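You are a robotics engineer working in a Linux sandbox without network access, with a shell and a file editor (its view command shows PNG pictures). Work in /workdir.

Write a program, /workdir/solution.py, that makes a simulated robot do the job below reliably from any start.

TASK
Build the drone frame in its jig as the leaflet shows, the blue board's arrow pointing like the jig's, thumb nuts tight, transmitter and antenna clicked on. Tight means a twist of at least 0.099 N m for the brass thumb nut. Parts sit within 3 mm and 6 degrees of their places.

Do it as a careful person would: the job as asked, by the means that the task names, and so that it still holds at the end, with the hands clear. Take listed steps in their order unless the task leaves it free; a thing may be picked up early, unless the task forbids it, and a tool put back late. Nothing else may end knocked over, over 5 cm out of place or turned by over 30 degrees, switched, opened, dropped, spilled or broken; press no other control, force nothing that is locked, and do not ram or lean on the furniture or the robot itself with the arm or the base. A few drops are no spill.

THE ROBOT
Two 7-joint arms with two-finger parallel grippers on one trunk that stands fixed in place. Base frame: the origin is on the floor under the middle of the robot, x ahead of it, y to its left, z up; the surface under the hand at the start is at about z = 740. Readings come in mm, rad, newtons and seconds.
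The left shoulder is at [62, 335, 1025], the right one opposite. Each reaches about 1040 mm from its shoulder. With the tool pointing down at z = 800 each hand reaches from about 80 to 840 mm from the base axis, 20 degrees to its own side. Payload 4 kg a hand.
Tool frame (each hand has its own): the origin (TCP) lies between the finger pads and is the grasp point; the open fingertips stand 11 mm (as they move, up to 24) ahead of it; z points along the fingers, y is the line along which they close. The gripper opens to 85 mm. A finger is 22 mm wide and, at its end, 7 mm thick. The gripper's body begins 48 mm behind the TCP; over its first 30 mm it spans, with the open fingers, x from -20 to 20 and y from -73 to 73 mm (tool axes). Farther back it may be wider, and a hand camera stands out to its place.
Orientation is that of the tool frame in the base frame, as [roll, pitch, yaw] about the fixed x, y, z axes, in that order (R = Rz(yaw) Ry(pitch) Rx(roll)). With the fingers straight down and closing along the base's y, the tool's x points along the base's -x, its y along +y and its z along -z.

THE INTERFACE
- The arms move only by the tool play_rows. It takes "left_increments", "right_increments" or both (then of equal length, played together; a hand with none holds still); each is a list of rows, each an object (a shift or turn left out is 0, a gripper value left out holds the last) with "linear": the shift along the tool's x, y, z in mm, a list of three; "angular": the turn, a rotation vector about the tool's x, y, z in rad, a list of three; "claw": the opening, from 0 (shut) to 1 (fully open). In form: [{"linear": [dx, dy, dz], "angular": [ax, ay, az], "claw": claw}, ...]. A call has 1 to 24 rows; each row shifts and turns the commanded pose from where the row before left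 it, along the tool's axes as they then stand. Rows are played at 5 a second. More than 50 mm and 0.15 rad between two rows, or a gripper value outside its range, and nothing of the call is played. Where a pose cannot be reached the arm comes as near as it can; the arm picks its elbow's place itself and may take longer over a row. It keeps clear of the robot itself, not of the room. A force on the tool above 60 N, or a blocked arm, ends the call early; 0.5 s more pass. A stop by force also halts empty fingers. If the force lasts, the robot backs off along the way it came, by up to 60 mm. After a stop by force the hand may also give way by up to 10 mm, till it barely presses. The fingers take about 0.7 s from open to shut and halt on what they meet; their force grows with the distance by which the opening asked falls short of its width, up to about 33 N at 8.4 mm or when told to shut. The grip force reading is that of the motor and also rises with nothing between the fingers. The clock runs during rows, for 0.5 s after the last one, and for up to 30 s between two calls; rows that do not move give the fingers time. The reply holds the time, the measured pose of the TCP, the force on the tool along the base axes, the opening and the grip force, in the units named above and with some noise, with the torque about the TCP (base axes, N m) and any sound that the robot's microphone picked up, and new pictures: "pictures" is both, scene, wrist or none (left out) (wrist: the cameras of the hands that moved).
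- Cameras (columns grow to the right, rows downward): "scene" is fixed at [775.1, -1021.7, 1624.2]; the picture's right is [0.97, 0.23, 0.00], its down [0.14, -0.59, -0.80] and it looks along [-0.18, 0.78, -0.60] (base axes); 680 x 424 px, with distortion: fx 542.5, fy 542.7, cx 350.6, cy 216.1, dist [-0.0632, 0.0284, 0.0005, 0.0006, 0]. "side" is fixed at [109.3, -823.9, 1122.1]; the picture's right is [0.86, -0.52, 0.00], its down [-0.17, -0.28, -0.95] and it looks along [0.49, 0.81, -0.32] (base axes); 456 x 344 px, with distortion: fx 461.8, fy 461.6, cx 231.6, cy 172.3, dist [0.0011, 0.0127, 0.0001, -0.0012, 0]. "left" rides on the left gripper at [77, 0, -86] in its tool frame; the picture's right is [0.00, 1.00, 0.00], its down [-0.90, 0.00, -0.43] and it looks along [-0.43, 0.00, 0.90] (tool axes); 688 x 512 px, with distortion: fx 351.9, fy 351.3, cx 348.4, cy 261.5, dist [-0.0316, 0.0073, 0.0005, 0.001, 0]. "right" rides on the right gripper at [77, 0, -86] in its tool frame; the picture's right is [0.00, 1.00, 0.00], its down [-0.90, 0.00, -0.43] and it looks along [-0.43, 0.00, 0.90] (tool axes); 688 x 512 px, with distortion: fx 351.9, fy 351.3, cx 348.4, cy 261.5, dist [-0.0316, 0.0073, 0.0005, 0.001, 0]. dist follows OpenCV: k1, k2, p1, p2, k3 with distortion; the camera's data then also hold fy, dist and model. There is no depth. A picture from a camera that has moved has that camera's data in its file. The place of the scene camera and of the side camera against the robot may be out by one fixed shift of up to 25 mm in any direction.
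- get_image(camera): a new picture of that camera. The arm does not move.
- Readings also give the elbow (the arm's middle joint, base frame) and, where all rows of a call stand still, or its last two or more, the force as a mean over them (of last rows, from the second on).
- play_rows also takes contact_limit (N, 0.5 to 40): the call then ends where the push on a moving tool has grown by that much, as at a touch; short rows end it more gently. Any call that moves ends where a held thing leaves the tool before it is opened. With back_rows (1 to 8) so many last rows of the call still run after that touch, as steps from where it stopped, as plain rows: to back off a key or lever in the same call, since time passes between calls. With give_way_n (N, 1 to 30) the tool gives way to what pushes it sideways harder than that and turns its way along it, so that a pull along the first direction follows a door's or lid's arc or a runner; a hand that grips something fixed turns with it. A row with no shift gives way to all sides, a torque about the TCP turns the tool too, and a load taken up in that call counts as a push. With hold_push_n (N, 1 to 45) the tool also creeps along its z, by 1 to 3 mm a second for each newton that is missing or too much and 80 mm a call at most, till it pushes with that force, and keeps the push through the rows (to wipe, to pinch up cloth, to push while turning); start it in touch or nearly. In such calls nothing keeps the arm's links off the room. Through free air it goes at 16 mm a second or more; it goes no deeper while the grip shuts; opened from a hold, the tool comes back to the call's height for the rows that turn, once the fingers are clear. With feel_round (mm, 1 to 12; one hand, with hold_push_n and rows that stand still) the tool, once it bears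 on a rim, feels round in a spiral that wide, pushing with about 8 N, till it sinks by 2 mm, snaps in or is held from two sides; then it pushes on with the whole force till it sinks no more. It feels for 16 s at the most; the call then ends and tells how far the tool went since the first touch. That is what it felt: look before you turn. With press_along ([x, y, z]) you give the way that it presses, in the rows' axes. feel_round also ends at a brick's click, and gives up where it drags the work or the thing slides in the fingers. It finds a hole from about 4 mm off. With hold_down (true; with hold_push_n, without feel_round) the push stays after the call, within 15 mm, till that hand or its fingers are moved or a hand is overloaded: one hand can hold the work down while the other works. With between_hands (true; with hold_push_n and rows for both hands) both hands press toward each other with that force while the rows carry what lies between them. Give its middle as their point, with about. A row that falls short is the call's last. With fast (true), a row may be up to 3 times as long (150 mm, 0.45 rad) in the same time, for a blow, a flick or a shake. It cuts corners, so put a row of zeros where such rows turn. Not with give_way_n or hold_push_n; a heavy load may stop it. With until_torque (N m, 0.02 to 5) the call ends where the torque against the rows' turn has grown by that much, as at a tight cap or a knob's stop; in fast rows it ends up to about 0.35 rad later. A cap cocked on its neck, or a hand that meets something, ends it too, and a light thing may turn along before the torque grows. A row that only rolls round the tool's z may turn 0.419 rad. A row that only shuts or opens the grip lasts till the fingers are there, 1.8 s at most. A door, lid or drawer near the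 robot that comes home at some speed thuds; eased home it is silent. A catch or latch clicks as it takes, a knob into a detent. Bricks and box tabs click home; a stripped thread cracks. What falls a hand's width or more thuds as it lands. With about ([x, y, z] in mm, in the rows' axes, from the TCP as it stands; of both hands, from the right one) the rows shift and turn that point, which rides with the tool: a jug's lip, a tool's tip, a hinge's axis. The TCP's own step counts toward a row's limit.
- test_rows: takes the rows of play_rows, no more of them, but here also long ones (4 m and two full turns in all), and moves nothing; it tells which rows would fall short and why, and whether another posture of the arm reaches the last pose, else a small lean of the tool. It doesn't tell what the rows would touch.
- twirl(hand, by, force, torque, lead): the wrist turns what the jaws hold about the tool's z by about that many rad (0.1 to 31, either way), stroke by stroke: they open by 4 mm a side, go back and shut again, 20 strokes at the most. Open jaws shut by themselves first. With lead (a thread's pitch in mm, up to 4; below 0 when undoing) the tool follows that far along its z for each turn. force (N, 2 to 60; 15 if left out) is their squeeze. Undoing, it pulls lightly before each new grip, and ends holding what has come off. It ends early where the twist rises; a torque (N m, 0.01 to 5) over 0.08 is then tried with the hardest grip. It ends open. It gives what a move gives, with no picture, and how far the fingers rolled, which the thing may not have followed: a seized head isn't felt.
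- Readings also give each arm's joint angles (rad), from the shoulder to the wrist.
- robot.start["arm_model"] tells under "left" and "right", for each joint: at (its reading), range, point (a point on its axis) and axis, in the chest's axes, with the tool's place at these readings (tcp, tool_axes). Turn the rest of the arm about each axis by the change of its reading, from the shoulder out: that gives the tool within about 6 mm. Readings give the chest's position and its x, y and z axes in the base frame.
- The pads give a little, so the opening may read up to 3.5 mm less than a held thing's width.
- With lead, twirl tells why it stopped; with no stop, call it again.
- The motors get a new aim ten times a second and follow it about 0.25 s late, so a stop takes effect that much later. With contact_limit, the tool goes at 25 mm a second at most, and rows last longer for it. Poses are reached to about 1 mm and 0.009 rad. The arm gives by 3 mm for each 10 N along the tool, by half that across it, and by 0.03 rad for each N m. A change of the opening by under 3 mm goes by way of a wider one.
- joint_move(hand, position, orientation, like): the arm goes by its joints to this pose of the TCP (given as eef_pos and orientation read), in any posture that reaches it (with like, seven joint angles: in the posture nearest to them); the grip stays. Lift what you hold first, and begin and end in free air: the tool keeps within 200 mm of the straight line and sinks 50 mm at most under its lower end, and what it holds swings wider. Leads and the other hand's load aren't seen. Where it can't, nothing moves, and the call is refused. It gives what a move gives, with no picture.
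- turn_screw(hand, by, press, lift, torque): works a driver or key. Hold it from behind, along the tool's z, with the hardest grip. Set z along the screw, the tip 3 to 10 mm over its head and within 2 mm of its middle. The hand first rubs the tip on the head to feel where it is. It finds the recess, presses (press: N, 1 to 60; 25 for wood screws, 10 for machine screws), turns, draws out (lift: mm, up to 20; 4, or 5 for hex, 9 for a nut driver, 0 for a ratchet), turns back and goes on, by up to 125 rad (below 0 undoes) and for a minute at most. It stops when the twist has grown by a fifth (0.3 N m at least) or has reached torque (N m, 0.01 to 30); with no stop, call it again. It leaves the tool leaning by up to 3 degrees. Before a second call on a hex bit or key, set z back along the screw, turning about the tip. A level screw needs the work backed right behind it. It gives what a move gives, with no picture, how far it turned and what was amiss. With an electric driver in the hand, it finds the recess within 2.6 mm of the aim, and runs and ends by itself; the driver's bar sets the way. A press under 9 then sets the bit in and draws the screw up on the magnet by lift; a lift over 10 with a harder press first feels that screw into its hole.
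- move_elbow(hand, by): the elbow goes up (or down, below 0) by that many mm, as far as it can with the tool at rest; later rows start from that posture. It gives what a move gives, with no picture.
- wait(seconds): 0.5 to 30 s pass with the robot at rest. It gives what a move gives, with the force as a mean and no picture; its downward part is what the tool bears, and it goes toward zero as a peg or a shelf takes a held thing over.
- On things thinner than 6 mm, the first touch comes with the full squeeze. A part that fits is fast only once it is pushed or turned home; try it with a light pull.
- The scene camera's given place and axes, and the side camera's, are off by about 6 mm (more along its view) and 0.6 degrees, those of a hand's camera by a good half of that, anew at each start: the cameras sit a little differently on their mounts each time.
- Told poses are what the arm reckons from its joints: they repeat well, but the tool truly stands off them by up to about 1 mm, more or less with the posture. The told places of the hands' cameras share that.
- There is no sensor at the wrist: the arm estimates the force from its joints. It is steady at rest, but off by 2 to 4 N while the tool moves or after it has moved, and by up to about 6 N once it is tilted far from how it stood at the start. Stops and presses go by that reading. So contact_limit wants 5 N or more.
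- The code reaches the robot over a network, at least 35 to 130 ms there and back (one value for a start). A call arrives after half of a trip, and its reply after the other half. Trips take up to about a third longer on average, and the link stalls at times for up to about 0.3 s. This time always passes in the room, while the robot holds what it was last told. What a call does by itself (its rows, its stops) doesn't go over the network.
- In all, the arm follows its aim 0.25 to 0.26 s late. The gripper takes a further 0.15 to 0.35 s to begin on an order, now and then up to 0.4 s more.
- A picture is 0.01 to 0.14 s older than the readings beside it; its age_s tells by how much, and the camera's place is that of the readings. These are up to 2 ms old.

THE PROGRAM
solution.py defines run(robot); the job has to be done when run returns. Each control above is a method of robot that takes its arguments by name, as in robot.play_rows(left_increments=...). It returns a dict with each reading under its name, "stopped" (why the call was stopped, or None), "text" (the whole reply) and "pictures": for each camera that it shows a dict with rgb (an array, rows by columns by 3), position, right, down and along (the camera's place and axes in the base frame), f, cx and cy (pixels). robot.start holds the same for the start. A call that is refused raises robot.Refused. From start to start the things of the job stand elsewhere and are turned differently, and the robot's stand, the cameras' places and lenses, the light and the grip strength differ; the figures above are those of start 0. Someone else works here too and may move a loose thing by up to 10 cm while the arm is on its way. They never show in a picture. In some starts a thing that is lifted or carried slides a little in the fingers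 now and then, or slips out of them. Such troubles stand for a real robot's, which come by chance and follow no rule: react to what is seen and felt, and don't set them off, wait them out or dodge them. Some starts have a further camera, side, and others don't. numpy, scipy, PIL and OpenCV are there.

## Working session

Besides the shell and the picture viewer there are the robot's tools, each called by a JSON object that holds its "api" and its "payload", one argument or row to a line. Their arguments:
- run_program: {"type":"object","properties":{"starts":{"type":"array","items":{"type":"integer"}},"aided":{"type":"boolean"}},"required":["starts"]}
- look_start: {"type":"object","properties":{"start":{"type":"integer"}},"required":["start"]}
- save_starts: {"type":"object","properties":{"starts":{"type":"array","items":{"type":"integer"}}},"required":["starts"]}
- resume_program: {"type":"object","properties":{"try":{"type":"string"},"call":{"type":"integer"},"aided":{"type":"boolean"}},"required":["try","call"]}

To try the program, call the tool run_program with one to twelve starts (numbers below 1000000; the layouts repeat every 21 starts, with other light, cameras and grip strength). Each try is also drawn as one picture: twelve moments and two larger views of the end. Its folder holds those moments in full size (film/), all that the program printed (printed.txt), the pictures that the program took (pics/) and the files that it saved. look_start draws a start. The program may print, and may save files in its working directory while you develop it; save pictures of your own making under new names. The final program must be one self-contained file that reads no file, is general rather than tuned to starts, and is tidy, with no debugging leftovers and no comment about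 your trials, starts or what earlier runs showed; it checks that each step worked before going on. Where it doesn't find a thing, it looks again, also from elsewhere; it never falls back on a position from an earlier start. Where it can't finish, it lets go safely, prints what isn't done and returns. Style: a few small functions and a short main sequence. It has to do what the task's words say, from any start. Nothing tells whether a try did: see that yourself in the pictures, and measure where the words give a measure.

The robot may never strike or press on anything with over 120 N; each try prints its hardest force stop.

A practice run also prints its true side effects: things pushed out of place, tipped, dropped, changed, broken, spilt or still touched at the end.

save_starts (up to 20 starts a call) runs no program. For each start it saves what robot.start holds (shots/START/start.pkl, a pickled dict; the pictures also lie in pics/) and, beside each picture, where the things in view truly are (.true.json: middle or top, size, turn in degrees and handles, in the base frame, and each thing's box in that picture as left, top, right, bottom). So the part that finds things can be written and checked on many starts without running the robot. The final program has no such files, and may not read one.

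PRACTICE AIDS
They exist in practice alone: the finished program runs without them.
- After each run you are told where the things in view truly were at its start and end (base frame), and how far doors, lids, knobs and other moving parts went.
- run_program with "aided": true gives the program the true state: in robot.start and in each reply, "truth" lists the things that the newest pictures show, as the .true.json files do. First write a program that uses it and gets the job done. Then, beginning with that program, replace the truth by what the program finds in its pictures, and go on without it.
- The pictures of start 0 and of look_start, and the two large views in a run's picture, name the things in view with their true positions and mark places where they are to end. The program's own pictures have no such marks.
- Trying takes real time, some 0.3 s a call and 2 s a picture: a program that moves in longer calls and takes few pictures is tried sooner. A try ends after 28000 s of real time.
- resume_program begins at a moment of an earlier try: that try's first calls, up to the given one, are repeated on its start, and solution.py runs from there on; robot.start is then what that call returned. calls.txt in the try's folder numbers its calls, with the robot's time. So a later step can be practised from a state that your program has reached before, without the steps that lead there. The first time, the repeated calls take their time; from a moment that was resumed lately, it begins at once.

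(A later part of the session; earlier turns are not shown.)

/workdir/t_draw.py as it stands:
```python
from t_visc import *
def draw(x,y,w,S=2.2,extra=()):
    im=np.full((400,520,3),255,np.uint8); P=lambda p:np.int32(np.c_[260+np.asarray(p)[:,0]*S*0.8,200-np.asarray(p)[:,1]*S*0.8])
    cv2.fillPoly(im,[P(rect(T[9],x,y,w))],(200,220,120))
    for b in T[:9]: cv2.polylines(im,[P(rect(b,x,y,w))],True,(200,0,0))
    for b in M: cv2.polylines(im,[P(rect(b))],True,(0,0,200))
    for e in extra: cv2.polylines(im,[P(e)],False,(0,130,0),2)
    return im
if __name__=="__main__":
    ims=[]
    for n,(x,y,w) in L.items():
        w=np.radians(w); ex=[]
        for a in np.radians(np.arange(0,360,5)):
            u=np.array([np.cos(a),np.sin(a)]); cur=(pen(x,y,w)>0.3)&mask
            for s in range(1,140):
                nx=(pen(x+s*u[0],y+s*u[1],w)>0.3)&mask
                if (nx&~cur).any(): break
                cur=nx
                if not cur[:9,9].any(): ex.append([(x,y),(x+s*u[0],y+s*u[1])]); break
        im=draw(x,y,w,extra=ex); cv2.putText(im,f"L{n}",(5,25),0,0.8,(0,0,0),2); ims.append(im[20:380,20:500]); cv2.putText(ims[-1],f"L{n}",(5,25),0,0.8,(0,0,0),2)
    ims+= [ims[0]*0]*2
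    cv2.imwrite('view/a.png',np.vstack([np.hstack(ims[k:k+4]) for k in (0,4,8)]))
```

```bash
cd /workdir; cat src/g_planning.py src/h_handling.py
```

```text
# ---------------------------------------------------------------- choosing grips

LENGTHWISE, CROSSWISE, ANY_WAY = (0, np.pi), (np.pi / 2, -np.pi / 2), tuple(np.arange(16) * np.pi / 8)
ARM_HOLDS = [(12, 0, LENGTHWISE, 12.6, 0.8, 5, 0), (43, 0, LENGTHWISE, 12.6, 0.8, 5, 1), (88.1, 0, ANY_WAY, 29.8, 1.5, 20, 2),
             (88.1, 0, CROSSWISE, 27.7, 9, 28, 2.5)]

# Where a part can be held: x, y, the hand's yaws, width, height of the fingertips and of the part there, drawback.
HOLDS = {"bottom plate": [(x, 0, [yaw], 46, 14, 49, 0.5 + x * np.cos(yaw) / 84) for x in (-42, 42) for yaw in LENGTHWISE],
         "middle plate": [*((x, 0, LENGTHWISE, 34.4, 6, 21, 0) for x in (-PIN, PIN)),
                          *((0, y, CROSSWISE, 34.4, 6, 21, 0) for y in (-PIN, PIN)), (0, 0, ANY_WAY[2::4], 47, 7, 21, 0.5)],
         "top plate": [(x, 0, LENGTHWISE, 56.2, -4, 2, abs(x) / 30) for x in range(-42, 43, 7)],
         "orange arm": ARM_HOLDS, "silver arm": ARM_HOLDS,
         "transmitter": [(0, 0, LENGTHWISE, 28.2, 2, 10, 0), (0, 0, CROSSWISE, 26.2, 2, 10, 0.5)],
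         "red board": [(0, 0, LENGTHWISE + CROSSWISE, 41.2, 0.8, 6.5, 0)],
         "blue board": [(0, 0, LENGTHWISE, 39, 0.8, 7.7, 0), (0, 0, CROSSWISE, 39, 0.8, 6, 1)],
         "spacer": [(0, 0, ANY_WAY, 10.9, 15, 30, 0)], "nut": [(0, 0, ANY_WAY, 16, 3, 10.5, 0)],
         "camera": [(0, 0, LENGTHWISE, 58.8, 5, 18, 0), (21.5, 0, LENGTHWISE, 32.8, 5, 18, 1),
                    *((0, y, CROSSWISE, 16.8, 3, 18, 2) for y in (-28.5, 28.5))],
         "antenna": [(0, 0, ANY_WAY, 16, 41, 56, 0)]}
PITCHES = (0, 0.2, -0.2, 0.4, -0.4, 0.6, -0.6, 0.8, -0.8, 1.0, -1.0)
DETOUR = 3.0

Grip = namedtuple("Grip", "number pose width low drawback")
Plan = namedtuple("Plan", "cost hand grip seat")


@cache
def pad_pose(width, height, pitch):
    """The pitched tool pose that has the pads' lowest corner at z = 0 and, up to that height, their middle at x = 0."""
    pitched = turn(Y * pitch) @ DOWN
    pad = apply(pitched, [(a, 0, fingertip(width) - b) for a in range(-11, 12) for b in range(30)])
    bottom = pad[:, 2].min()
    return pose((-pad[pad[:, 2] < bottom + height, 0].mean(), 0, -bottom)) @ pitched


def grips(part):
    """Tool poses in the part's frame. A toppled part is taken at the same spots, from the side that now is up."""
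    found, toppled, floor = [], tilt(part.pose) > 0.6, part.skin[:, 2].min()
    for x, y, yaws, width, low, high, drawback in HOLDS[part.kind]:
        for yaw in np.add(yaws, np.arctan2(*part.pose[2, 1::-1]) * (toppled and yaws is ANY_WAY)):
            spot, height, over = pose((x, y, low), Z * yaw), high - low, low
            if toppled:
                spot = spot @ pose(Z * height / 2, Y * np.arctan2(*(part.pose @ spot)[2, ::2]))
                level = (part.pose @ spot)[2, 3] - floor
                depth = np.clip(level - 0.8, 2, 7)
                spot, height, over = spot @ pose(-Z * depth), round(1.5 * depth), level - depth
            for pitch in PITCHES:
                found.append(Grip(len(found), spot @ pad_pose(width, height, pitch), width, over, drawback + abs(pitch)))
    return found


def upset(kind, grip):
    """How far from upright a part that is held so is laid down: not at all, so little that it rights itself, or on its side."""
    lean, most = np.pi - tilt(grip), 1.08 if grip[2, 0] > 0 else 0.86
    least = max(lean - most, 0) + 0.03 * (lean > most)
    return least if least < (0.1 if kind in ("spacer", "antenna") else 0.4) else np.clip(1.3, least, lean)


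def crowding(tool, gap, things):
    """How far the hand cuts into the room it should keep; it keeps the more, the farther from its fingertips."""
    hand, tip = gripper(round(gap)), fingertip(gap)
    things = [thing for thing in things if norm(thing.middle - tool[:3, 3]) < thing.shape.radius + 130]
    skin = np.r_[hand.skin[::7], hand.skin[hand.skin[:, 2] > tip - 8]]
    own = apply(tool, skin)
    others = apply(inverse(tool), np.vstack([thing.skin[::2] for thing in things if thing.shape.radius < 100] + [Z]))
    room = np.r_[np.minimum(clearance(own, things), own[:, 2] - TABLE), distance(hand.solids, others)]
    return max(np.max(np.clip((tip - np.r_[skin[:, 2], others[:, 2]] - 12) / 12, 0, 10) - room), 0)


def hindrance(bench, tool, grip, views):
    """The cost of what the hand would meet there: known things, other things, and wood right under the fingertips."""
    cut = crowding(tool, grip.width + 11, bench.things)
    clutter = bench.clutter(apply(tool, gripper(round(grip.width + 11)).skin[::3]))
    soles = apply(tool, [(x, side * (grip.width / 2 + y), fingertip(grip.width) - 3)
                         for x, y, side in product(range(-13, 14, 2), (5, 11), (-1, 1))])
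    wood = np.mean([view.paint_at(soles, "wood") > 0.5 for view in views]) if len(views) and grip.low < 0 else 0
    return cut * (cut + 1) + np.sqrt(clutter) / 5 + 12 * wood


def best_plan(bench, part, seats, last=None, views=()):
    """The handiest way to take a part: straight to one of the seats, or else to lay it down somewhere."""
    choices = grips(part)
    numbers, poses, _, _, drawbacks = map(np.array, zip(*choices))
    leans, tools = np.pi - tilt(poses), part.pose @ poses
    awry = 5 * leans + 99 * (leans > (0.01 if part.kind in FASTENED else 0.41))
    detour = DETOUR + np.minimum(leans, 1) ** 2 + 4 * np.array([upset(part.kind, grip) for grip in poses])
    for tool in bench.tried:
        drawbacks += 1.5 * (norm(tools[:, :3, 3] - tool[:3, 3]) < 20) * (tools[:, :3, 1] @ tool[:3, 1]) ** 6
    plans = []
    for hand in bench.hands:
        taking = drawbacks + hand.strain(tools) + 0.3 * (norm(difference(hand.rest, hand.tool)) < 30)
        taking -= 0.8 * (numbers == last.grip.number) + 0.4 if last and hand is last.hand else 0
        for goal in [*seats, None]:
            costs = taking + (detour if goal is None else awry + hand.strain(bench.frame @ goal @ poses))
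            plans += [Plan(cost, hand, grip, goal) for cost, grip in zip(costs, choices) if cost < 90]
    best, at_pick = Plan(90, None, None, None), {}
    for plan in sorted(plans, key=lambda plan: plan.cost):
        grip = plan.grip
        if plan.cost >= best.cost:
            break
        if grip.number not in at_pick:
            at_pick[grip.number] = hindrance(bench, part.pose @ grip.pose, grip, views)
        cost = plan.cost + at_pick[grip.number]
        if cost < best.cost and plan.seat is not None:
            cost += 2 * crowding(bench.frame @ plan.seat @ grip.pose, grip.width + 8, bench.things) ** 2
        best = min(best, plan._replace(cost=cost - 0.1), key=lambda plan: plan.cost)
    trace("plan", part, best.cost, best.hand and best.hand.side, best.grip and best.grip.pose, best.seat is not None, len(at_pick))
    if not best.hand:
        raise Failed(f"the {part.kind} cannot be gripped")
    return best


def vantage(hand, part, near):
    """A high tool pose that shows the part from as different a side as can be from the pose near it."""
    def merit(tool):
        camera = tool @ hand.mount
        local = apply(inverse(camera), part.skin)
        behind = hidden(gripper(85, False).solids, apply(inverse(tool), part.skin), (hand.mount @ hand.mounting.pose)[:3, 3])
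        seen = ((np.abs(local[:, :2]) < local[:, 2:] * (0.85, 0.6)).all(1) & ~behind).mean()
        parallax = norm(unit(camera[:3, 3] - part.middle) - unit((near @ hand.mount)[:3, 3] - part.middle))
        return 2 * seen + parallax - 9 * (norm(hand.wrist(tool)) > REACH or tool[0, 3] > max(hand.fence, near[0, 3]))

    sideways = (-70, -35, 0, 35, 70) if near[0, 3] < hand.fence else (0,)
    return max((pose((x, y, CRUISE - near[2, 3])) @ near for x, y in product(range(-105, 71, 35), sideways)), key=merit)


def free_place(bench, hand):
    """A pose for the held part on bare table, in easy reach of both hands: upright, or else with its top toward them."""
    part, grip, fingers = hand.held, inverse(hand.hold), gripper(round(hand.gap + 9)).skin
    others = [thing for thing in bench.things if thing is not part]
    stance = turn(unit(swing(grip[:3, 2], -Z)) * upset(part.kind, grip)) @ pose(-part.shape.middle)
    height = TABLE - apply(stance, np.vstack([part.shape.skin, apply(grip, fingers)]))[:, 2].min()
    places = np.array([pose((x, y, height), Z * yaw) @ stance
                       for x, y, yaw in product(range(320, 720, 25), range(-350, 351, 25), ANY_WAY)])
    costs = norm(places[:, :2, 3] - (450, 0)) / 150 + hand.strain(places @ grip) + 1.5 * places[:, 0, 2]
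    for room, place in product((30, 14), places[np.argsort(costs)][:(costs < 90).sum()]):
        ground = apply(place, part.shape.skin[::3]) * (1, 1, 0) + Z * (TABLE + 1)
        if clearance(ground, others).min() > room and crowding(place @ grip, hand.gap + 12, others) < 4 \
                and not bench.clutter(np.vstack([ground + (*corner * room / 2, 0) for corner in CORNERS] + [ground])) \
                and bench.clutter(apply(place @ grip, fingers[::3])) < 40 - room:
            return place
    return hand.source


def lying_on(bench, part):
    """A loose part that clearly lies on this one, if there is one."""
    base = part.shape.solids[:1]
    for other in part.near(bench.loose, 0):
        underside = apply(inverse(part.pose), other.skin[other.shape.skin[:, 2] == 0])
        over = plan_distance(base, *underside.T[:2]) < 0
        if over.mean() > 0.03 and underside[over, 2].mean() > base[0, 6] - 0.5 and tilt(part.pose) < 0.6:
            return other
    return None


def in_the_way(bench):
    """A loose part that stands where the frame is to be built, if there is one."""
    frame = [Thing(kind, bench.jig.pose @ seat) for kind, seat in bench.todo if kind in ("bottom plate", *ARMS)]
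    return next((part for part in bench.loose if part.shape.radius < 40 and clearance(part.skin, frame).min() < 25), None)


# ---------------------------------------------------------------- handling

# How far above its seat a part first meets what guides it.
ENTRY = {"bottom plate": 6.5, "orange arm": 46.6, "silver arm": 46.6, "middle plate": 41.6, "transmitter": 6.1,
         "red board": 19.2, "blue board": 12.7, "spacer": 39.6, "camera": 30, "top plate": 9.6, "nut": 7.6, "antenna": 5.5}
THREAD, LEAD, TIGHT = 3.8, 0.7, 0.099
ATTEMPTS = 26


def at_rest(bench, part):
    """The part's pose if it stands level, or lies flat on the table or the jig's base."""
    centre, lean = pose(part.shape.middle), np.round(tilt(part.pose) / np.pi * 2) * np.pi / 2
    spin = unit(np.cross(Z, part.pose[:3, 2])) * (lean - tilt(part.pose))
    place = nudged(part.pose @ centre, np.r_[0, 0, 0, spin]) @ inverse(centre)
    floor = TABLE + 9 * (clearance(np.array([(*part.middle[:2], TABLE + 4)]), [bench.jig])[0] < 0)
    return raised(place, floor - lowest(part.shape, place)) if lean else place


def locate(bench, part, views):
    """Refines a loose part's pose in close pictures, trusting the last one most; in doubt, it rests level."""
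    for view in views[:-1]:
        view.error.expect(0.05 + 0.4 * min(norm(difference(view.tool, views[-1].tool)[3:]), 1), 0.0003, pose())
    height, toppled, results = 1.5 * len(views), tilt(part.pose) > np.pi / 4, []
    guesses = [(part.pose, height, 2 / part.shape.radius, 0), (at_rest(bench, part), *((0.5, 0.02) if toppled else (height, 1e-3)), 0.03)]
    if part.kind == "nut":
        guesses += [(place @ part.shape.flip, height, lean, bonus - 0.02) for place, height, lean, bonus in guesses]
    for place, height, lean, bonus in guesses:
        part.expect((3, 3, height), (lean, lean, 0.08), place)
        results.append((refit(part, views, bench.things) + bonus, part.pose))
    part.pose = max(results, key=lambda result: result[0])[1]
    if part.kind != "spacer":
        part.pose = oriented(part, views, part.near(bench.things)).pose
    score = likeness(part, views[-1:], bench.things)
    trace("located", part, score, [result[0] for result in results])
    if score < 0.25:
        raise Failed(f"the {part.kind} is not where it was")


def pick(bench, part, seats):
    """Looks at the part from above and from close by, and takes it. Tells the plan that it went by."""
    plan, views = best_plan(bench, part, seats), []
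    for _ in range(6):
        hand, near = bench.use(plan.hand), part.pose @ plan.grip.pose @ pose(-35 * Z)
        views = [view for view in views if view.hand is hand]
        hand.open(plan.grip.width + 11 if views else 85, wait=False)
        hand.travel(near if views else vantage(hand, part, near))
        if len(views) > 1 and norm(difference(near, views[-1].tool) * (1, 1, 1, 30, 30, 30)) < 25:
            bench.tried.append(part.pose @ plan.grip.pose)
            grasp(hand, part, plan.grip)
            return plan
        views.append(hand.look())
        locate(bench, part, views)
        plan = best_plan(bench, part, seats, plan, views)
    raise Failed(f"no grip on the {part.kind} is found")


def grasp(hand, part, grip):
    """Thin parts are taken as deep as what they lie on allows; a mere edge is pinched gently, as it would spring out."""
    hand.move(raised(part.pose @ grip.pose, 7), within=0.6)
    advance = fingertip(grip.width) - fingertip(hand.gap)
    deeper = 2.0 * (grip.low < 1)
    short = hand.lower(7 + deeper) - deeper
    if short > 2.5 - min(grip.low, 0):
        raise Failed(f"the fingers do not get round the {part.kind}")
    touched = hand.reply["stopped"]
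    if touched:
        hand.move(raised(hand.aim, advance))
    hand.open(grip.width - 3 if touched and grip.low < 0 else 0)
    if abs(hand.gap - grip.width + 1) > 3:
        raise Failed(f"the fingers missed the {part.kind}")
    slip = (inverse(part.pose @ grip.pose) @ hand.tool)[:3, 3] * (1, 0, 1)
    hand.held, hand.hold, hand.source = part, inverse(grip.pose @ pose(slip)), part.pose
    trace("grasped", slip)


def measure_held(hand, view):
    """Refines where the part sits in the fingers; if that is far from where it was, it has slid."""
    part, results = hand.held, []
    for shift, pitch, bonus in (((0.5, 0.3, 0.6), 0.005, 0.04), ((2, 0.3, 4), 0.1, 0)):
        part.expect(shift, (0.01, pitch, 0.015), view.tool @ hand.hold, view.tool[:3, :3])
        results.append((refit(part, [view]) + bonus, part.pose))
    score, part.pose = max(results, key=lambda result: result[0])
    trace("held", difference(inverse(view.tool) @ part.pose, hand.hold), [result[0] for result in results])
    hand.hold = inverse(view.tool) @ part.pose
    return score


def lay_down(bench, hand):
    part, place = hand.held, free_place(bench, hand)
    hand.travel(raised(place, 18) @ inverse(hand.hold))
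    measure_held(hand, hand.look())
    hand.move(raised(place, 8) @ inverse(hand.hold))
    hand.lower(12)
    let_go(hand)
    part.pose, bench.tried = place, []


def let_go(hand):
    hand.open(hand.gap + 9)
    hand.move(raised(hand.aim, 45))


def line_up(bench, hand, seat):
    """Brings the held part just over its guides, going by pictures that show both."""
    part = hand.held
    hand.travel(raised(bench.frame @ seat, ENTRY[part.kind] + 10) @ inverse(hand.hold))
    for count in range(4):
        view = hand.look()
        bench.measure(view)
        if measure_held(hand, view) < 0.2:
            raise Failed(f"the {part.kind} sits awry in the fingers")
        goal = raised(bench.frame @ seat, ENTRY[part.kind] + 2.5)
        off = norm(difference(goal, part.pose)[:3])
        trace("off", difference(goal, part.pose))
        hand.move(goal @ inverse(hand.hold), within=0.25 if count else None)
        if count and off < 2.5:
            return


def guides_of(bench, part):
    """The seat on whose guides the part already is, if any."""
    return bench.seat_of(part, ENTRY[part.kind] - 2, 0.3)


def true_up(bench, hand, seat):
    """Sets the held part straight over its seat, at about the height it has."""
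    goal = bench.frame @ seat
    hand.move(raised(goal, hand.held.pose[2, 3] - goal[2, 3] + 0.5) @ inverse(hand.hold))


def push_home(bench, hand, seat):
    """Lowers the held part along its guides, and rubs it round where it sticks. A nut goes down to its thread."""
    part, goal = hand.held, raised(bench.frame @ seat, THREAD * (hand.held.kind == "nut"))
    hand.heard = ""
    for push in (9, 14, 20, None):
        hand.lower(max(part.pose[2, 3] - goal[2, 3], 0) + 2, 8)
        trace("short", part.kind, part.pose[2, 3] - goal[2, 3], difference(goal, part.pose))
        if "snap" in hand.heard if part.kind in CLICKING else part.pose[2, 3] - goal[2, 3] < 1.2:
            return True
        if push:
            hand.feel_in(push, 3)
            true_up(bench, hand, seat)
    return False


def tighten(hand, seat):
    """Starts the held nut, and runs it down its thread until the twist is well over what counts as tight."""
    hand.held = None
    hand.call("twirl", by=2, lead=LEAD)
    hand.move(upright(apply(seat, Z * (THREAD + 3 + fingertip(16))), attitude(hand.aim)[3]), within=0.4)
    for _ in range(6):
        hand.call("twirl", by=31, lead=LEAD, torque=1.5 * TIGHT)
        why = hand.reply["text"].partition("stopped:")[2]
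        trace("twirled", why)
        if hand.gap < 18:
            break
        if "rose to the torque" in why or any(float(twist) > 1.1 * TIGHT for twist in re.findall(r"about (\S+) N m", why)):
            return
    raise Failed("a nut does not get tight")


def seated(bench, hand, part, seat):
    """Tells whether a new picture shows the part in its seat, and the right way round."""
    view = hand.look()
    bench.measure(view)
    part.expect((0.7, 0.7, 1), 0.015, bench.frame @ seat)
    score = refit(part, [view], bench.things)
    part.pose = oriented(part, [view], part.near(bench.things)).pose
    trace("seated", part.kind, difference(part.pose, bench.frame @ seat), score)
    return score > 0.35 and bench.seat_of(part) is not None


def insert(bench, hand, seat):
    part = hand.held
    for again in (False, True):
        if again or guides_of(bench, part) is None:
            line_up(bench, hand, seat)
        else:
            true_up(bench, hand, seat)
        if push_home(bench, hand, seat):
            break
    else:
        raise Failed(f"the {part.kind} does not go on")
    if part.kind == "nut":
        tighten(hand, bench.frame @ seat)
    let_go(hand)
    if not (part.kind in FASTENED or seated(bench, hand, part, seat)):
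        raise Failed(f"the {part.kind} does not sit right")
    trace("fastened", part.kind in FASTENED and seated(bench, hand, part, seat))
    bench.file(part, bench.built, seat)


def free_hands(bench):
    """Gets the hands empty and clear."""
    for hand in bench.hands:
        if hand.held:
            hand.lower(min(hand.held.skin[:, 2].min() - TABLE - 90, 0), 15)
            lay_down(bench, hand)
        hand.retreat()


def advance(bench):
    """Builds in the leaflet's next part, or does what must come first: moves a part away, or sets one upright or nearer."""
    kind, seat = bench.todo[0]
    trace("step", bench, kind)
    if all(part.kind != kind for part in bench.loose):
        return bench.find(kind, [bench.frame @ seat])
    wanted = min((part for part in bench.loose if part.kind == kind), key=lambda part: norm(part.middle - bench.jig.middle))
    part = in_the_way(bench) or lying_on(bench, wanted) or wanted
    guided = guides_of(bench, part)
    try:
        plan = pick(bench, part, [] if part is not wanted else ways_round(kind, seat) if guided is None else [guided])
        return lay_down(bench, plan.hand) if plan.seat is None else insert(bench, plan.hand, plan.seat)
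    except Failed:
        bench.file(part, bench.astray)
        raise


def build(bench):
    """Works through the leaflet. After a trouble it frees the hands, finds the part again and goes on."""
    attempts, last = Counter(), "it makes no headway"
    while bench.todo:
        attempts[len(bench.todo)] += 1
        if attempts[len(bench.todo)] > ATTEMPTS:
            raise Lost(last)
        try:
            if not bench.fixed:
                bench.get_ready()
            elif bench.astray:
                free_hands(bench)
                bench.find_again(bench.astray[0])
            else:
                advance(bench)
        except Failed as trouble:
            trace("TROUBLE", trouble)
            last = trouble


def run(robot):
    bench = Bench(robot)
    try:
        build(bench)
        print("The frame is built.")
    except Lost as trouble:
        print(f"Not finished: {trouble}. Still to fit:", ", ".join(kind for kind, _ in bench.todo))
    for _ in range(3):
        with suppress(Failed):
            free_hands(bench)
            bench.use(None)
            break
```

```bash
cd /workdir; ls runs | tail -12; cat ex lg at; for d in runs/033_start157; do grep -n "" $d/log.txt | sed -n '/pressed/,$p' | grep -v candidate | head -60 | cut -c1-230; done
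```

```text
029_start154
029_start157
029_start165
030_start149
030_start154
030_start157
030_start167
031_start154
032_start154
033_start152
033_start154
033_start157
#!/bin/bash
for d in runs/$1_start*; do echo == $d; grep -E "EXP|TROUBLE" $d/log.txt | sed -E 's/ q\[[^]]*\]//; s/, /,/g; s/\.0([],])/\1/g; s/EXP //; s/^ +//' | cut -c1-${W:-130}; done
#!/usr/bin/env python
# lg RUN [t0 [t1]] ; env V=0 events only, 1 + notable plays, 2 all
import sys,os,re
a=float(sys.argv[2]) if len(sys.argv)>2 else 0; b=float(sys.argv[3]) if len(sys.argv)>3 else 1e9
V=int(os.environ.get('V',1)); W=int(os.environ.get('W',190)); G=os.environ.get('G')
import glob
for l in open(glob.glob(f'/workdir/runs/*{sys.argv[1]}')[-1]+'/log.txt' if '_' in sys.argv[1] else sorted(glob.glob(f'/workdir/runs/*_start{sys.argv[1]}'))[-1]+'/log.txt'):
    w=l.split()
    try: t=float(w[0])
    except: continue
    if not a<=t<=b or w[1] in('candidate','found'): continue
    if G and not re.search(G,l): continue
    if w[1]=='.' and not G:
        notable='{' in l or 'stopped' in l
        if V<1 or (V<2 and not notable): continue
    if V<2 and not G and w[1] in('measured','plan'): continue
    if not os.environ.get('Q'): l=re.sub(r" q\[[^]]*\]","",l)
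    if V<2: l=re.sub(r" e\([^)]*\)","",l)
    l=re.sub(r"stopped in row (\d+) \((left|right) hand\): the force on the tool changed.*tool got",r"TOUCH\1",l)
    l=l.replace("'contact_limit'","cl").replace("'hold_push_n'","hp").replace("'feel_round'","fr").replace('tool went since the first touch','went')
    print(re.sub(' +',' ',l.strip())[:W])
#!/usr/bin/env python
# at RUN:TIME[:k] ... : the (k-th) last picture up to that time, cropped about the jig/part (H=half width px)
from off import *
import sys,os
ims=[]
for a in sys.argv[1:]:
    run,t,*k=a.split(':')
    if '_' not in run: run=sorted(glob.glob(f'/workdir/runs/*_start{run}'))[-1].split('/')[-1]
    n=0; part=None; fresh=False
    for l in open(f'/workdir/runs/{run}/log.txt'):
        w=l.split()
        try: tt=float(w[0])
        except: continue
        if tt>float(t)+.05: break
        if '# picture' in l: n=int(w[-1]); fresh=False
        if w[1] in('again','located','DROP') and '<' in l: part=parse(l); fresh=w[1]!='DROP'
    v=views(run,[n-int(k[0] if k else 0)])[0]; H=float(os.environ.get('H',0))
    c=part.middle if part else None
    ims.append(overlay(v,[part] if fresh and not os.environ.get('NO') else [],centre=c,half=H*350/norm(v.camera[:3,3]-c) if H else None,size=int(os.environ.get('S',400))))
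grid(ims,int(os.environ.get('N',3)))
36:   50.1 EXP pressed [-7.2, 6.6, 42.5] [328.40 -19.70 767.10 y106.8 l-14.1,-4.5] None
37:   53.6    . r 11  [373.60 -172.20 811.50 y17.0 l27.0,8.3] e(-0.69 0.06 -0.29 -0.35 -0.11 0.12) g16.3 F[-1.3, 0.6, -2.4] q[-0.1, 0.6, -0.2, 2.1, -0.6, 0.6, 0.8]  
38:   54.6    . r 2  [359.30 -123.00 795.50 y16.9 l27.3,8.6] e(0.12 -0.50 -0.29 -0.05 0.28 0.12) g16.3 F[-0.4, -0.2, -2.7] q[-0.0, 0.7, -0.3, 2.2, -0.7, 0.5, 0.7]  
39:   57.3    . r 7 {'contact_limit': 6} [356.10 -114.30 771.90 y17.0 l27.5,8.4] e(-0.76 0.55 0.11 0.14 0.04 0.12) g16.3 F[-1.2, -0.8, -1.0] q[-0.1, 0.7, -0.4, 2.2, -0.8, 0.4, 0.8]  
40:   57.3 EXP hooked (0.76 -0.55 -0.11 -0.14 -0.04 -0.12) None
41:   62.7    . r 24 {'hold_push_n': 18, 'hold_down': True} [358.90 -130.00 772.90 y17.7 l28.3,9.2] e(2.04 -15.15 1.11 0.97 0.48 0.81) g18.7 F[-4.4, 17.4, 1.9] q[-0.1, 0.7, -0.4, 2.2, -0.7, 0.4, 0.8]  
42:   62.7 EXP F18 a15.8 b10.7 d5.2 dz1.0 [-4.4, 17.4, 1.9] [0.6, -6.4, 40.2] 
43:   68.0    . r 24 {'hold_push_n': 18, 'hold_down': True} [358.90 -130.70 773.10 y17.7 l28.3,9.2] e(0.00 -0.70 0.20 0.00 0.00 0.00) g18.7 F[-3.7, 14.9, 0.9] q[-0.1, 0.7, -0.4, 2.2, -0.7, 0.4, 0.8]  
44:   68.0 EXP F18 a16.5 b11.1 d5.4 dz1.2 [-3.7, 14.9, 0.9] [0.6, -7.5, 40.2] 
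45:   73.4    . r 24 {'hold_push_n': 18, 'hold_down': True} [359.10 -131.50 773.00 y17.7 l28.3,9.2] e(0.20 -1.50 0.10 0.00 0.00 0.00) g18.7 F[-4.4, 16.3, 2.5] q[-0.1, 0.7, -0.4, 2.2, -0.7, 0.4, 0.8]  
46:   78.7    . r 24 {'hold_push_n': 18, 'hold_down': True} [359.50 -132.10 773.10 y17.7 l28.3,9.2] e(0.60 -2.10 0.20 0.00 0.00 0.00) g18.7 F[-4.6, 17.6, 1.5] q[-0.1, 0.7, -0.3, 2.2, -0.7, 0.4, 0.8]  
47:   78.7 EXP F18 a18.0 b12.1 d6.0 dz1.2 [-4.6, 17.6, 1.5] [0.9, -8.8, 41.3] 
48:   84.1    . r 24 {'hold_push_n': 18, 'hold_down': True} [359.50 -132.60 773.00 y17.7 l28.3,9.1] e(0.60 -2.60 0.10 0.02 -0.05 0.00) g18.7 F[-2.7, 18.4, 1.8] q[-0.1, 0.7, -0.4, 2.2, -0.7, 0.4, 0.8]  
49:   89.5    . r 24 {'hold_push_n': 18, 'hold_down': True} [359.90 -133.40 773.10 y17.8 l28.2,9.2] e(1.00 -3.40 0.20 -0.04 -0.07 0.11) g18.7 F[-3.5, 17.7, 1.0] q[-0.1, 0.7, -0.4, 2.2, -0.7, 0.4, 0.8]  
50:   94.8    . r 24 {'hold_push_n': 18, 'hold_down': True} [360.00 -133.90 773.20 y17.6 l28.2,9.2] e(1.10 -3.90 0.30 -0.02 0.05 0.00) g18.7 F[-4.7, 17.1, 2.3] q[-0.1, 0.7, -0.3, 2.2, -0.7, 0.4, 0.8]  
51:  100.2    . r 24 {'hold_push_n': 18, 'hold_down': True} [360.10 -134.40 772.90 y17.6 l28.2,9.2] e(1.20 -4.40 0.00 -0.02 0.05 0.00) g18.7 F[-4.9, 15.9, 2.2] q[-0.1, 0.7, -0.3, 2.2, -0.7, 0.4, 0.8]  
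52:  100.2 EXP F18 a20.4 b13.2 d7.2 dz1.0 [-4.9, 15.9, 2.2] [1.3, -10.5, 39.7] 
53:  105.5    . r 24 {'hold_push_n': 18, 'hold_down': True} [360.20 -135.30 773.00 y17.8 l28.3,9.2] e(1.30 -5.30 0.10 0.02 -0.05 0.11) g18.7 F[-2.5, 18.7, 2.3] q[-0.1, 0.7, -0.4, 2.2, -0.7, 0.4, 0.8]  
54:  110.9    . r 24 {'hold_push_n': 18, 'hold_down': True} [360.40 -135.70 773.10 y17.6 l28.2,9.2] e(1.50 -5.70 0.20 -0.02 0.05 0.00) g18.7 F[-4.3, 17.2, 1.4] q[-0.1, 0.7, -0.3, 2.2, -0.7, 0.4, 0.8]  
55:  116.2    . r 24 {'hold_push_n': 18, 'hold_down': True} [360.50 -136.10 773.30 y17.6 l28.2,9.2] e(1.60 -6.10 0.40 -0.02 0.05 0.00) g18.7 F[-3.8, 15.7, 1.5] q[-0.1, 0.7, -0.4, 2.2, -0.7, 0.4, 0.8]  
56:  121.6    . r 24 {'hold_push_n': 18, 'hold_down': True} [360.80 -136.80 773.00 y17.7 l28.3,9.2] e(1.90 -6.80 0.10 0.07 -0.04 -0.00) g18.7 F[-2.6, 18.1, 1.4] q[-0.1, 0.7, -0.4, 2.2, -0.7, 0.4, 0.8]  
57:  121.6 EXP F18 a22.9 b14.5 d8.4 dz1.1 [-2.6, 18.1, 1.4] [1.4, -11.1, 41.2] 
58:  123.2    . r 5  [361.50 -129.60 772.00 y16.6 l27.4,8.3] e(6.09 -10.54 -1.00 -1.04 -0.32 -1.03) g16.3 F[1.6, -2.0, 0.3] q[-0.1, 0.7, -0.4, 2.2, -0.7, 0.4, 0.8]  
59:  124.3    . r 2  [366.70 -149.40 811.10 y16.8 l27.5,8.4] e(-1.07 0.87 -0.38 0.11 0.03 0.11) g16.3 F[0.1, 0.2, -3.1] q[-0.1, 0.6, -0.3, 2.2, -0.6, 0.6, 0.7]  
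60:  125.3    . r 2  [384.60 -206.60 810.70 y16.7 l27.8,8.5] e(-0.02 0.60 -0.57 0.31 0.09 0.03) g16.3 F[-0.3, 0.7, -2.1] q[-0.2, 0.6, -0.2, 2.1, -0.6, 0.7, 0.8]  
61:  127.0    . l 5  [328.60 -21.00 783.70 y106.8 l-13.5,-4.1] e(-5.80 11.30 -23.20 2.23 1.36 0.10) g0.0 F[0.1, -0.2, -1.3] q[1.1, 0.6, 0.3, 2.1, -1.0, 0.4, -1.8]  
62:  127.0 EXP lifted (0.00 0.00 0.00 0.00 0.00 0.00) (0.01 -0.27 0.26 -0.25 -0.07 -0.03)
63:  130.5    . r 11  [501.10 -501.60 940.40 y0.1 l-0.1,-0.2] e(1.10 1.50 0.40 -0.09 -0.23 0.11) g16.3 F[0.6, 0.2, -1.2] q[-0.3, 0.5, 0.1, 1.6, -0.0, 1.1, 0.4]  
64:  131.8    . l 1  [329.00 -20.80 823.40 y106.9 l-13.4,-3.9] e(0.40 0.20 -0.30 0.10 0.27 0.06) g85.2 F[-0.1, 0.6, -1.4] q[1.2, 0.5, 0.5, 2.1, -0.8, 0.5, -1.9]  
65:  133.2    . l 4  [328.70 -19.80 969.50 y106.8 l-13.8,-4.2] e(0.10 1.20 -0.50 -0.28 -0.07 -0.00) g85.2 F[0.1, -0.6, -1.1] q[1.4, 0.3, 0.8, 1.9, -0.4, 0.9, -2.3]  
66:  141.7    . l joint_move {'position': [500.0, 502.79999999999995, 980.0], 'orientation': [3.141592653589793, 0, 0], 'like': [0, 0.5, 0, 1.5, 0, 1.1, 0]} [499.70 502.90 980.10 y0.2 l-0.0,-0.1] e(171.10 523.90 10.10 13.25 -9.79 
67:  145.8    . l 17  [300.00 -72.60 889.20 y-0.2 l0.1,-0.1] e(-2.39 0.71 -0.07 0.09 -0.11 -0.23) g85.2 F[0.0, 0.5, -0.9] q[0.9, 0.6, -0.3, 1.7, 0.2, 0.9, -1.2]  
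68:  146.6    . l 1  [300.10 -72.50 889.50 y-0.1 l0.0,-0.1] e(-0.62 0.31 0.28 -0.01 -0.07 -0.02) g85.2 F[-0.3, 0.4, -0.8] q[0.9, 0.6, -0.3, 1.7, 0.2, 0.9, -1.2]  
69:  146.6    # picture 4
70:  146.6 EXP after V -28.8,-44.5 y81.6 (0.6,0.9) [331.92 -102.32 741.39 y-148.0 t-0.2,-0.1]
71:  146.6 EXP line 101.88 left 101.97 1.10
72:  151.4    . l 18  [323.90 -11.80 781.00 y106.4 l-13.6,-4.0] e(-1.05 0.60 0.63 0.12 0.00 -0.04) g0.0 F[-0.5, -0.1, -0.7] q[0.8, 0.6, -0.0, 2.1, -0.4, 0.2, -2.3]  
73:  152.2    . l 1  [324.50 -12.10 773.60 y106.3 l-13.6,-4.0] e(-0.45 0.30 -0.77 0.12 0.01 -0.10) g0.0 F[0.5, 0.1, 0.9] q[0.8, 0.6, -0.1, 2.1, -0.4, 0.2, -2.3]  
74:  154.2    . l 7 {'contact_limit': 6} [325.40 -12.40 767.80 y106.3 l-13.6,-4.0] e(0.70 -0.17 3.86 0.09 0.01 -0.08) g0.0 F[-0.4, 0.5, 0.8] q[0.8, 0.6, -0.1, 2.1, -0.4, 0.2, -2.3] stopped in row 7 (left hand): the force on the to
75:  157.2    . l 12 {'hold_push_n': 42, 'hold_down': True} [325.60 -13.10 767.00 y106.3 l-13.8,-4.2] e(0.20 -0.70 -0.80 -0.12 -0.22 -0.07) g0.0 F[-5.9, 8.3, 41.9] q[0.8, 0.6, -0.1, 2.1, -0.5, 0.1, -2.2]  
76:  157.2 EXP pressed [-5.9, 8.3, 41.9] [325.60 -13.10 767.00 y106.3 l-13.8,-4.2] None
77:  160.7    . r 11  [373.70 -176.90 811.70 y16.4 l27.3,7.9] e(0.44 -0.91 -0.29 -0.21 -0.18 -0.06) g16.3 F[0.0, 0.1, -2.5] q[-0.2, 0.6, -0.3, 2.1, -0.6, 0.6, 0.8]  
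78:  161.6    . r 2  [357.90 -126.20 795.40 y16.5 l27.2,8.1] e(-0.63 -0.08 -0.59 -0.24 -0.07 0.05) g16.3 F[0.3, -0.6, -2.9] q[-0.1, 0.7, -0.3, 2.2, -0.7, 0.5, 0.7]  
79:  163.6    . r 7 {'contact_limit': 6} [356.00 -118.40 772.50 y16.4 l27.2,8.0] e(-0.26 0.05 0.51 -0.24 -0.07 -0.06) g16.3 F[0.7, -1.0, -2.7] q[-0.1, 0.7, -0.4, 2.2, -0.7, 0.4, 0.8]  
80:  163.6 EXP hooked (0.26 -0.05 -0.51 0.24 0.07 0.06) None
81:  168.9    . r 24 {'hold_push_n': 25, 'hold_down': True} [360.10 -140.20 774.80 y17.4 l28.5,9.3] e(3.84 -21.75 2.81 1.21 0.67 1.02) g19.7 F[-4.6, 23.1, 2.9] q[-0.2, 0.7, -0.4, 2.2, -0.7, 0.4, 0.8]  
82:  168.9 EXP F25 a22.1 b15.6 d6.4 dz2.3 [-4.6, 23.1, 2.9] [0.1, -14.2, 40.2] 
83:  174.3    . r 24 {'hold_push_n': 25, 'hold_down': True} [360.50 -141.40 774.60 y17.5 l28.6,9.3] e(0.40 -1.20 -0.20 0.11 0.03 0.06) g19.7 F[-5.6, 24.4, 1.2] q[-0.2, 0.7, -0.4, 2.2, -0.7, 0.4, 0.8]  
84:  174.3 EXP F25 a23.3 b16.2 d7.1 dz2.1 [-5.6, 24.4, 1.2] [0.4, -15.2, 39.6] 
85:  179.7    . r 24 {'hold_push_n': 25, 'hold_down': True} [360.90 -142.30 774.80 y17.5 l28.6,9.3] e(0.80 -2.10 0.00 0.11 0.03 0.06) g19.9 F[-4.4, 24.9, 3.0] q[-0.2, 0.7, -0.4, 2.2, -0.7, 0.4, 0.8]  
86:  185.0    . r 24 {'hold_push_n': 25, 'hold_down': True} [361.30 -143.20 774.80 y17.5 l28.6,9.3] e(1.20 -3.00 0.00 0.11 0.03 0.06) g19.9 F[-3.9, 24.8, 2.0] q[-0.2, 0.7, -0.4, 2.2, -0.7, 0.4, 0.8]  
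87:  185.0 EXP F25 a25.3 b17.5 d7.8 dz2.3 [-3.9, 24.8, 2.0] [0.9, -16.3, 41.0] 
88:  190.4    . r 24 {'hold_push_n': 25, 'hold_down': True} [361.60 -144.30 775.00 y17.5 l28.6,9.3] e(1.50 -4.10 0.20 0.11 0.03 0.06) g19.7 F[-6.9, 23.8, 2.3] q[-0.2, 0.7, -0.4, 2.2, -0.7, 0.4, 0.8]  
89:  195.7    . r 24 {'hold_push_n': 25, 'hold_down': True} [361.50 -145.20 775.10 y17.5 l28.6,9.3] e(1.40 -5.00 0.30 0.11 0.03 0.06) g19.7 F[-6.0, 23.8, 3.3] q[-0.2, 0.7, -0.4, 2.2, -0.7, 0.4, 0.8]  
90:  201.1    . r 24 {'hold_push_n': 25, 'hold_down': True} [362.00 -146.00 775.30 y17.4 l28.6,9.4] e(1.90 -5.80 0.50 0.07 0.14 0.06) g19.7 F[-4.9, 23.9, 2.8] q[-0.2, 0.7, -0.4, 2.2, -0.7, 0.5, 0.8]  
91:  206.4    . r 24 {'hold_push_n': 25, 'hold_down': True} [362.30 -146.90 775.40 y17.4 l28.6,9.3] e(2.20 -6.70 0.60 0.11 0.03 -0.00) g19.7 F[-7.5, 24.1, 3.0] q[-0.2, 0.7, -0.4, 2.2, -0.7, 0.5, 0.8]  
92:  206.4 EXP F25 a29.1 b19.0 d10.1 dz2.9 [-7.5, 24.1, 3.0] [1.5, -19.2, 41.1] 
93:  211.8    . r 24 {'hold_push_n': 25, 'hold_down': True} [362.30 -147.50 775.30 y17.4 l28.6,9.3] e(2.20 -7.30 0.50 0.11 0.03 -0.00) g19.7 F[-5.9, 24.3, 1.7] q[-0.2, 0.7, -0.4, 2.2, -0.7, 0.5, 0.8]  
94:  217.1    . r 24 {'hold_push_n': 25, 'hold_down': True} [362.60 -148.00 775.40 y17.4 l28.6,9.3] e(2.50 -7.80 0.60 0.11 0.03 -0.00) g19.7 F[-6.6, 23.0, 2.6] q[-0.2, 0.7, -0.4, 2.2, -0.6, 0.5, 0.8]  
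95:  222.5    . r 24 {'hold_push_n': 25, 'hold_down': True} [362.80 -148.60 775.50 y17.4 l28.6,9.3] e(2.70 -8.40 0.70 0.11 0.03 -0.00) g19.9 F[-5.3, 25.7, 1.9] q[-0.2, 0.7, -0.4, 2.2, -0.6, 0.5, 0.8]  
```

```bash
cd /workdir; cat t_sim.py; cat off.py; cat ed.py; cat rs; cat p_resume.py
```

```text
from t_draw import *
import sys
CC=15.0  # N s/mm per contact
def R(w): return np.array([[np.cos(w),-np.sin(w)],[np.sin(w),np.cos(w)]])
def cont(q,a):
    out=[]
    for i,j in zip(*np.nonzero(a)):
        if i>=9: P=M[i:i+1,:2]
        else:
            ar,P=cv2.intersectConvexConvex(rect(M[i]),rect(T[j],*q))
            if P is None: continue
            P=P.reshape(-1,2)
        out.append(P)
    return np.vstack(out)
def J(p,q): r=p-q[:2]; return np.array([[1,0,-r[1]],[0,1,r[0]]])
def simulate(q,a,P,S,F,dur,mu=0.25):
    """P on mid, S in top frame"""
    t=0
    while t<dur:
        pe=pen(*q); a&=pe>0.8
        if not a[:9,9].any(): return q,a,t,True
        r=cont(q,a)-q[:2]; n=len(r); s=r.sum(0)
        C=CC*np.array([[n,0,-s[1]],[0,n,s[0]],[-s[1],s[0],(r*r).sum()]]); Ci=np.linalg.inv(C)
        Sw=q[:2]+R(q[2])@S; d=(Sw-P)/np.linalg.norm(Sw-P)
        v=Ci@(J(Sw,q).T@(F*d))
        act=np.nonzero((pe>0.1)&~a&mask)
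        if len(act[0]):
            G=np.array([(pen(*(q+e))-pe)[act]/np.abs(e).sum() for e in np.diag([1e-3,1e-3,1e-5])]).T
            rows=[]
            for g,i,j in zip(G,*act):
                ar,Pp=cv2.intersectConvexConvex(rect(M[i]),rect(T[j],*q)); p=Pp.reshape(-1,2).mean(0) if Pp is not None else q[:2]
                rows.append((-g,J(p,q).T@np.array([-g[1],g[0]]),max(pe[i,j]-0.3,0)*0.05))
            f=np.zeros((len(rows),2))
            for it in range(40):
                for k,(nn,tt,b) in enumerate(rows):
                    x=max(f[k,0]-(nn@v-b)/(nn@Ci@nn),0); v=v+Ci@nn*(x-f[k,0]); f[k,0]=x
                    x=np.clip(f[k,1]-(tt@v)/(tt@Ci@tt),-mu*f[k,0],mu*f[k,0]); v=v+Ci@tt*(x-f[k,1]); f[k,1]=x
        dt=min(0.2/(np.linalg.norm(v*(1,1,50))+1e-9),10); q=q+v*dt; t+=dt
    return q,a,t,False
GRID=np.array([(x,y) for x in range(-50,51,2) for y in range(-26,27,2)],float)
def unit(v): return v/np.linalg.norm(v,axis=-1,keepdims=True)
def rule(q,stalls,mode,wt):
    W=GRID@R(q[2]).T+q[:2]; under=(np.abs(W)<(79,28)).all(1); c=W[under].mean(0)
    cross=min(W[:,1].max(),-W[:,1].min())>38
    ax=0 if cross else 1
    if stalls%2: ax=1-ax
    u=np.eye(2)[ax]*np.sign(q[ax])
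    ahead=(W+12*u-q[:2])@R(q[2])
    ok=((np.abs(W)>(83,32)).any(1)|(np.abs(GRID)<(22,14)).all(1))&(np.abs(ahead)<(52,28)).all(1)&(np.abs(GRID)<(48,24)).all(1)
    Ps=M[9:13,:2] if mode=='pin' else np.array([(x,y) for x in range(-64,65,8) for y in (-16,0,16)],float)
    best=(1e9,)
    for P in Ps:
        d=W[ok]-P; l=np.linalg.norm(d,axis=1); d=d/(l[:,None]+1e-9)
        off=d[:,0]*(c-P)[1]-d[:,1]*(c-P)[0]
        cost=np.arccos(np.clip(d@u,-1,1))**2+(off/wt)**2+np.maximum(52-l,0)
        k=cost.argmin()
        if cost[k]<best[0]: best=(cost[k],P,GRID[ok][k],l[k])
    return best[1:]
def solve(q,mode,wt):
    q=np.array(q,float); a=(pen(*q)>0.5)&mask; t=0; stalls=0
    for cyc in range(45):
        P,S,l=rule(q,stalls,mode,wt); q0=q
        q,a,dt,done=simulate(q,a,P,S,25,80); t+=dt
        if done: return round(t),stalls
        if np.linalg.norm((q-q0)*(1,1,30))<0.4: stalls+=1
        if stalls>3: break
    return 'X',q[:2].round().tolist(),round(np.degrees(q[2]))
if __name__=="__main__":
    for mode,wt in (('pin',15),('pin',30),('pin',60),('any',20)):
        print(mode,wt,{n:solve((x,y,np.radians(w)),mode,wt) for n,(x,y,w) in L.items()})
# offline helpers
import sol, pickle, glob, types, time
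from sol import *
from rect import pack
sol.trace=lambda *a: None
fmt=sol._fmt
def views(run, which=None, hands=None):
    hands={} if hands is None else hands; out=[]
    fs=sorted(glob.glob(f'/workdir/runs/{run}/v[0-9]*.pkl')) if which is None else [f'/workdir/runs/{run}/v{i:03d}.pkl' for i in which]
    for f in fs:
        d=pickle.load(open(f,'rb')); p=d['picture']; p['rgb']=cv2.imdecode(p['rgb'],1)
        h=hands.setdefault(d['side'],Hand.__new__(Hand))
        if not hasattr(h,'side'):
            h.side=d['side']; h.edge=690; h.mount=d['mount']; h.mounting=Guess(d['mounting'],1e-4,1e-6); h.shoulder=np.array([61,335 if h.side=='left' else -335,1025.]); h.grey=d.get('grey')
        h.gap=d['gap']; h.tool=d.get('tool',camera_pose(p)@inverse(h.mount)); out.append(View(h,p))
    return out
def bgr(v,gamma=0.8): return (255*(v.rgb/255)**gamma).astype(np.uint8)[...,::-1].copy()
def overlay(v,things,others=(),centre=None,half=None,size=400):
    if half is None: A=np.array([[size/688,0,0],[0,size/688,0]]); wh=(size,size*512//688)
    else:
        c=v.pixels(things[0].middle if centre is None else centre); s=size/2/half; A=np.array([[s,0,size/2-s*c[0]],[0,s,size/2-s*c[1]]]); wh=(size,size)
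    im=cv2.warpAffine(bgr(v),A,wh,flags=cv2.INTER_CUBIC)
    for t in things:
        pts=v.edges(t,t.near([*things,*others]),2)[0]
        for p in v.pixels(pts): cv2.circle(im,tuple(np.int32((p@A[:,:2].T+A[:,2])*16)),9,(0,255,0),-1,cv2.LINE_AA,4)
    return im
def grid(ims,n,out='/workdir/view/a.png'): pack([ims[i:i+n] for i in range(0,len(ims),n)],out)
def surveyed(s,run='009'):
    vs=views(f'{run}_start{s}'); k,m=pickle.load(open(f'/workdir/view/det{s}.pkl','rb'))
    for h,p in zip((vs[0].hand,vs[6].hand),m): h.grey=table_colour([v for v in vs if v.hand is h]); h.mounting.expect(1e-4,1e-6,p)
    for v in vs: v.error.expect(.4,.001)
    return vs,[Thing(*a) for a in k]
def surveyed2(s):
    vs=views(f'010_start{s}'); k,m=pickle.load(open(f'/workdir/view/cal{s}.pkl','rb'))
    for h,p in zip((vs[0].hand,vs[9].hand),m): h.grey=table_colour([v for v in vs[:18] if v.hand is h]); h.mounting.expect(1e-4,1e-6,p)
    for v in vs: v.error.expect(.6,.002)
    return vs,[Thing(*a) for a in k]
import re
def parse(line):
    m=re.search(r'<([a-z ]+) \[(\S+) (\S+) (\S+) y(\S+) ([tl])(\S+),(\S+)\]>',line); k=m.group(1); x,y,z,yaw,a,b=map(float,m.group(2,3,4,5,7,8))
    return Thing(k,pose((x,y,z),np.radians([a,b,0]))@turn(Z*np.radians(yaw))@(DOWN if m.group(6)=='l' else pose()))
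def events(run,pat):
    n=0
    for l in open(f'/workdir/runs/{run}/log.txt'):
        if '# picture' in l: n=int(l.split()[-1])
        if re.search(pat,l): yield n,l

def sub(f,a,b):
    f='/workdir/'+f; s=open(f).read(); assert s.count(a)==1,(f,s.count(a),a); open(f,'w').write(s.replace(a,b))
def redef(f,name,text):
    """replace the def/class `name` (top level or method, by the indentation of text) with text"""
    import ast
    f='/workdir/'+f; s=open(f).read(); L=s.split('\n')
    nodes=[n for n in ast.walk(ast.parse(s)) if isinstance(n,(ast.FunctionDef,ast.ClassDef)) and n.name==name]
    assert len(nodes)==1,(name,len(nodes)); n=nodes[0]; a=min([n.lineno]+[d.lineno for d in n.decorator_list])-1
    if text.strip(): L[a:n.end_lineno]=text.strip('\n').split('\n')
    else: L[a-(2 if n.col_offset==0 else 1):n.end_lineno]=[]
    open(f,'w').write('\n'.join(L))
#!/usr/bin/env python
# rs RUN STEP [LAST [file]]: build a resume program, print the call number
import sys,pickle,os
run,step=sys.argv[1],int(sys.argv[2]); last=int(sys.argv[3]) if len(sys.argv)>3 else 99
open('/tmp/p_args.py','w').write(f'\nRUN, STEP, LAST = {run!r}, {step}, {last}\n')
os.system('python build.py /tmp/p_args.py '+(sys.argv[4] if len(sys.argv)>4 else 'p_resume.py'))
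t=pickle.load(open(f'runs/{run}/state{step:02d}.pkl','rb'))['time']
print([l.strip() for l in open(f'runs/{run}/calls.txt') if abs(float(l.split()[1])-t)<0.35],t)


def run(robot):
    bench = resume_bench(robot, RUN, STEP)
    bench.loose = [t for t in bench.loose if t.middle[1] > -bench.hands[1].edge]
    bench.take_stock("transmitter", bench.views)
    try:
        for kind, seat in STEPS[STEP:LAST]:
            trace("step", bench, kind)
            build_in(bench, kind, seat)
    except (Failed, SystemExit) as trouble:
        print("stopped", trouble, len(bench.built))
```

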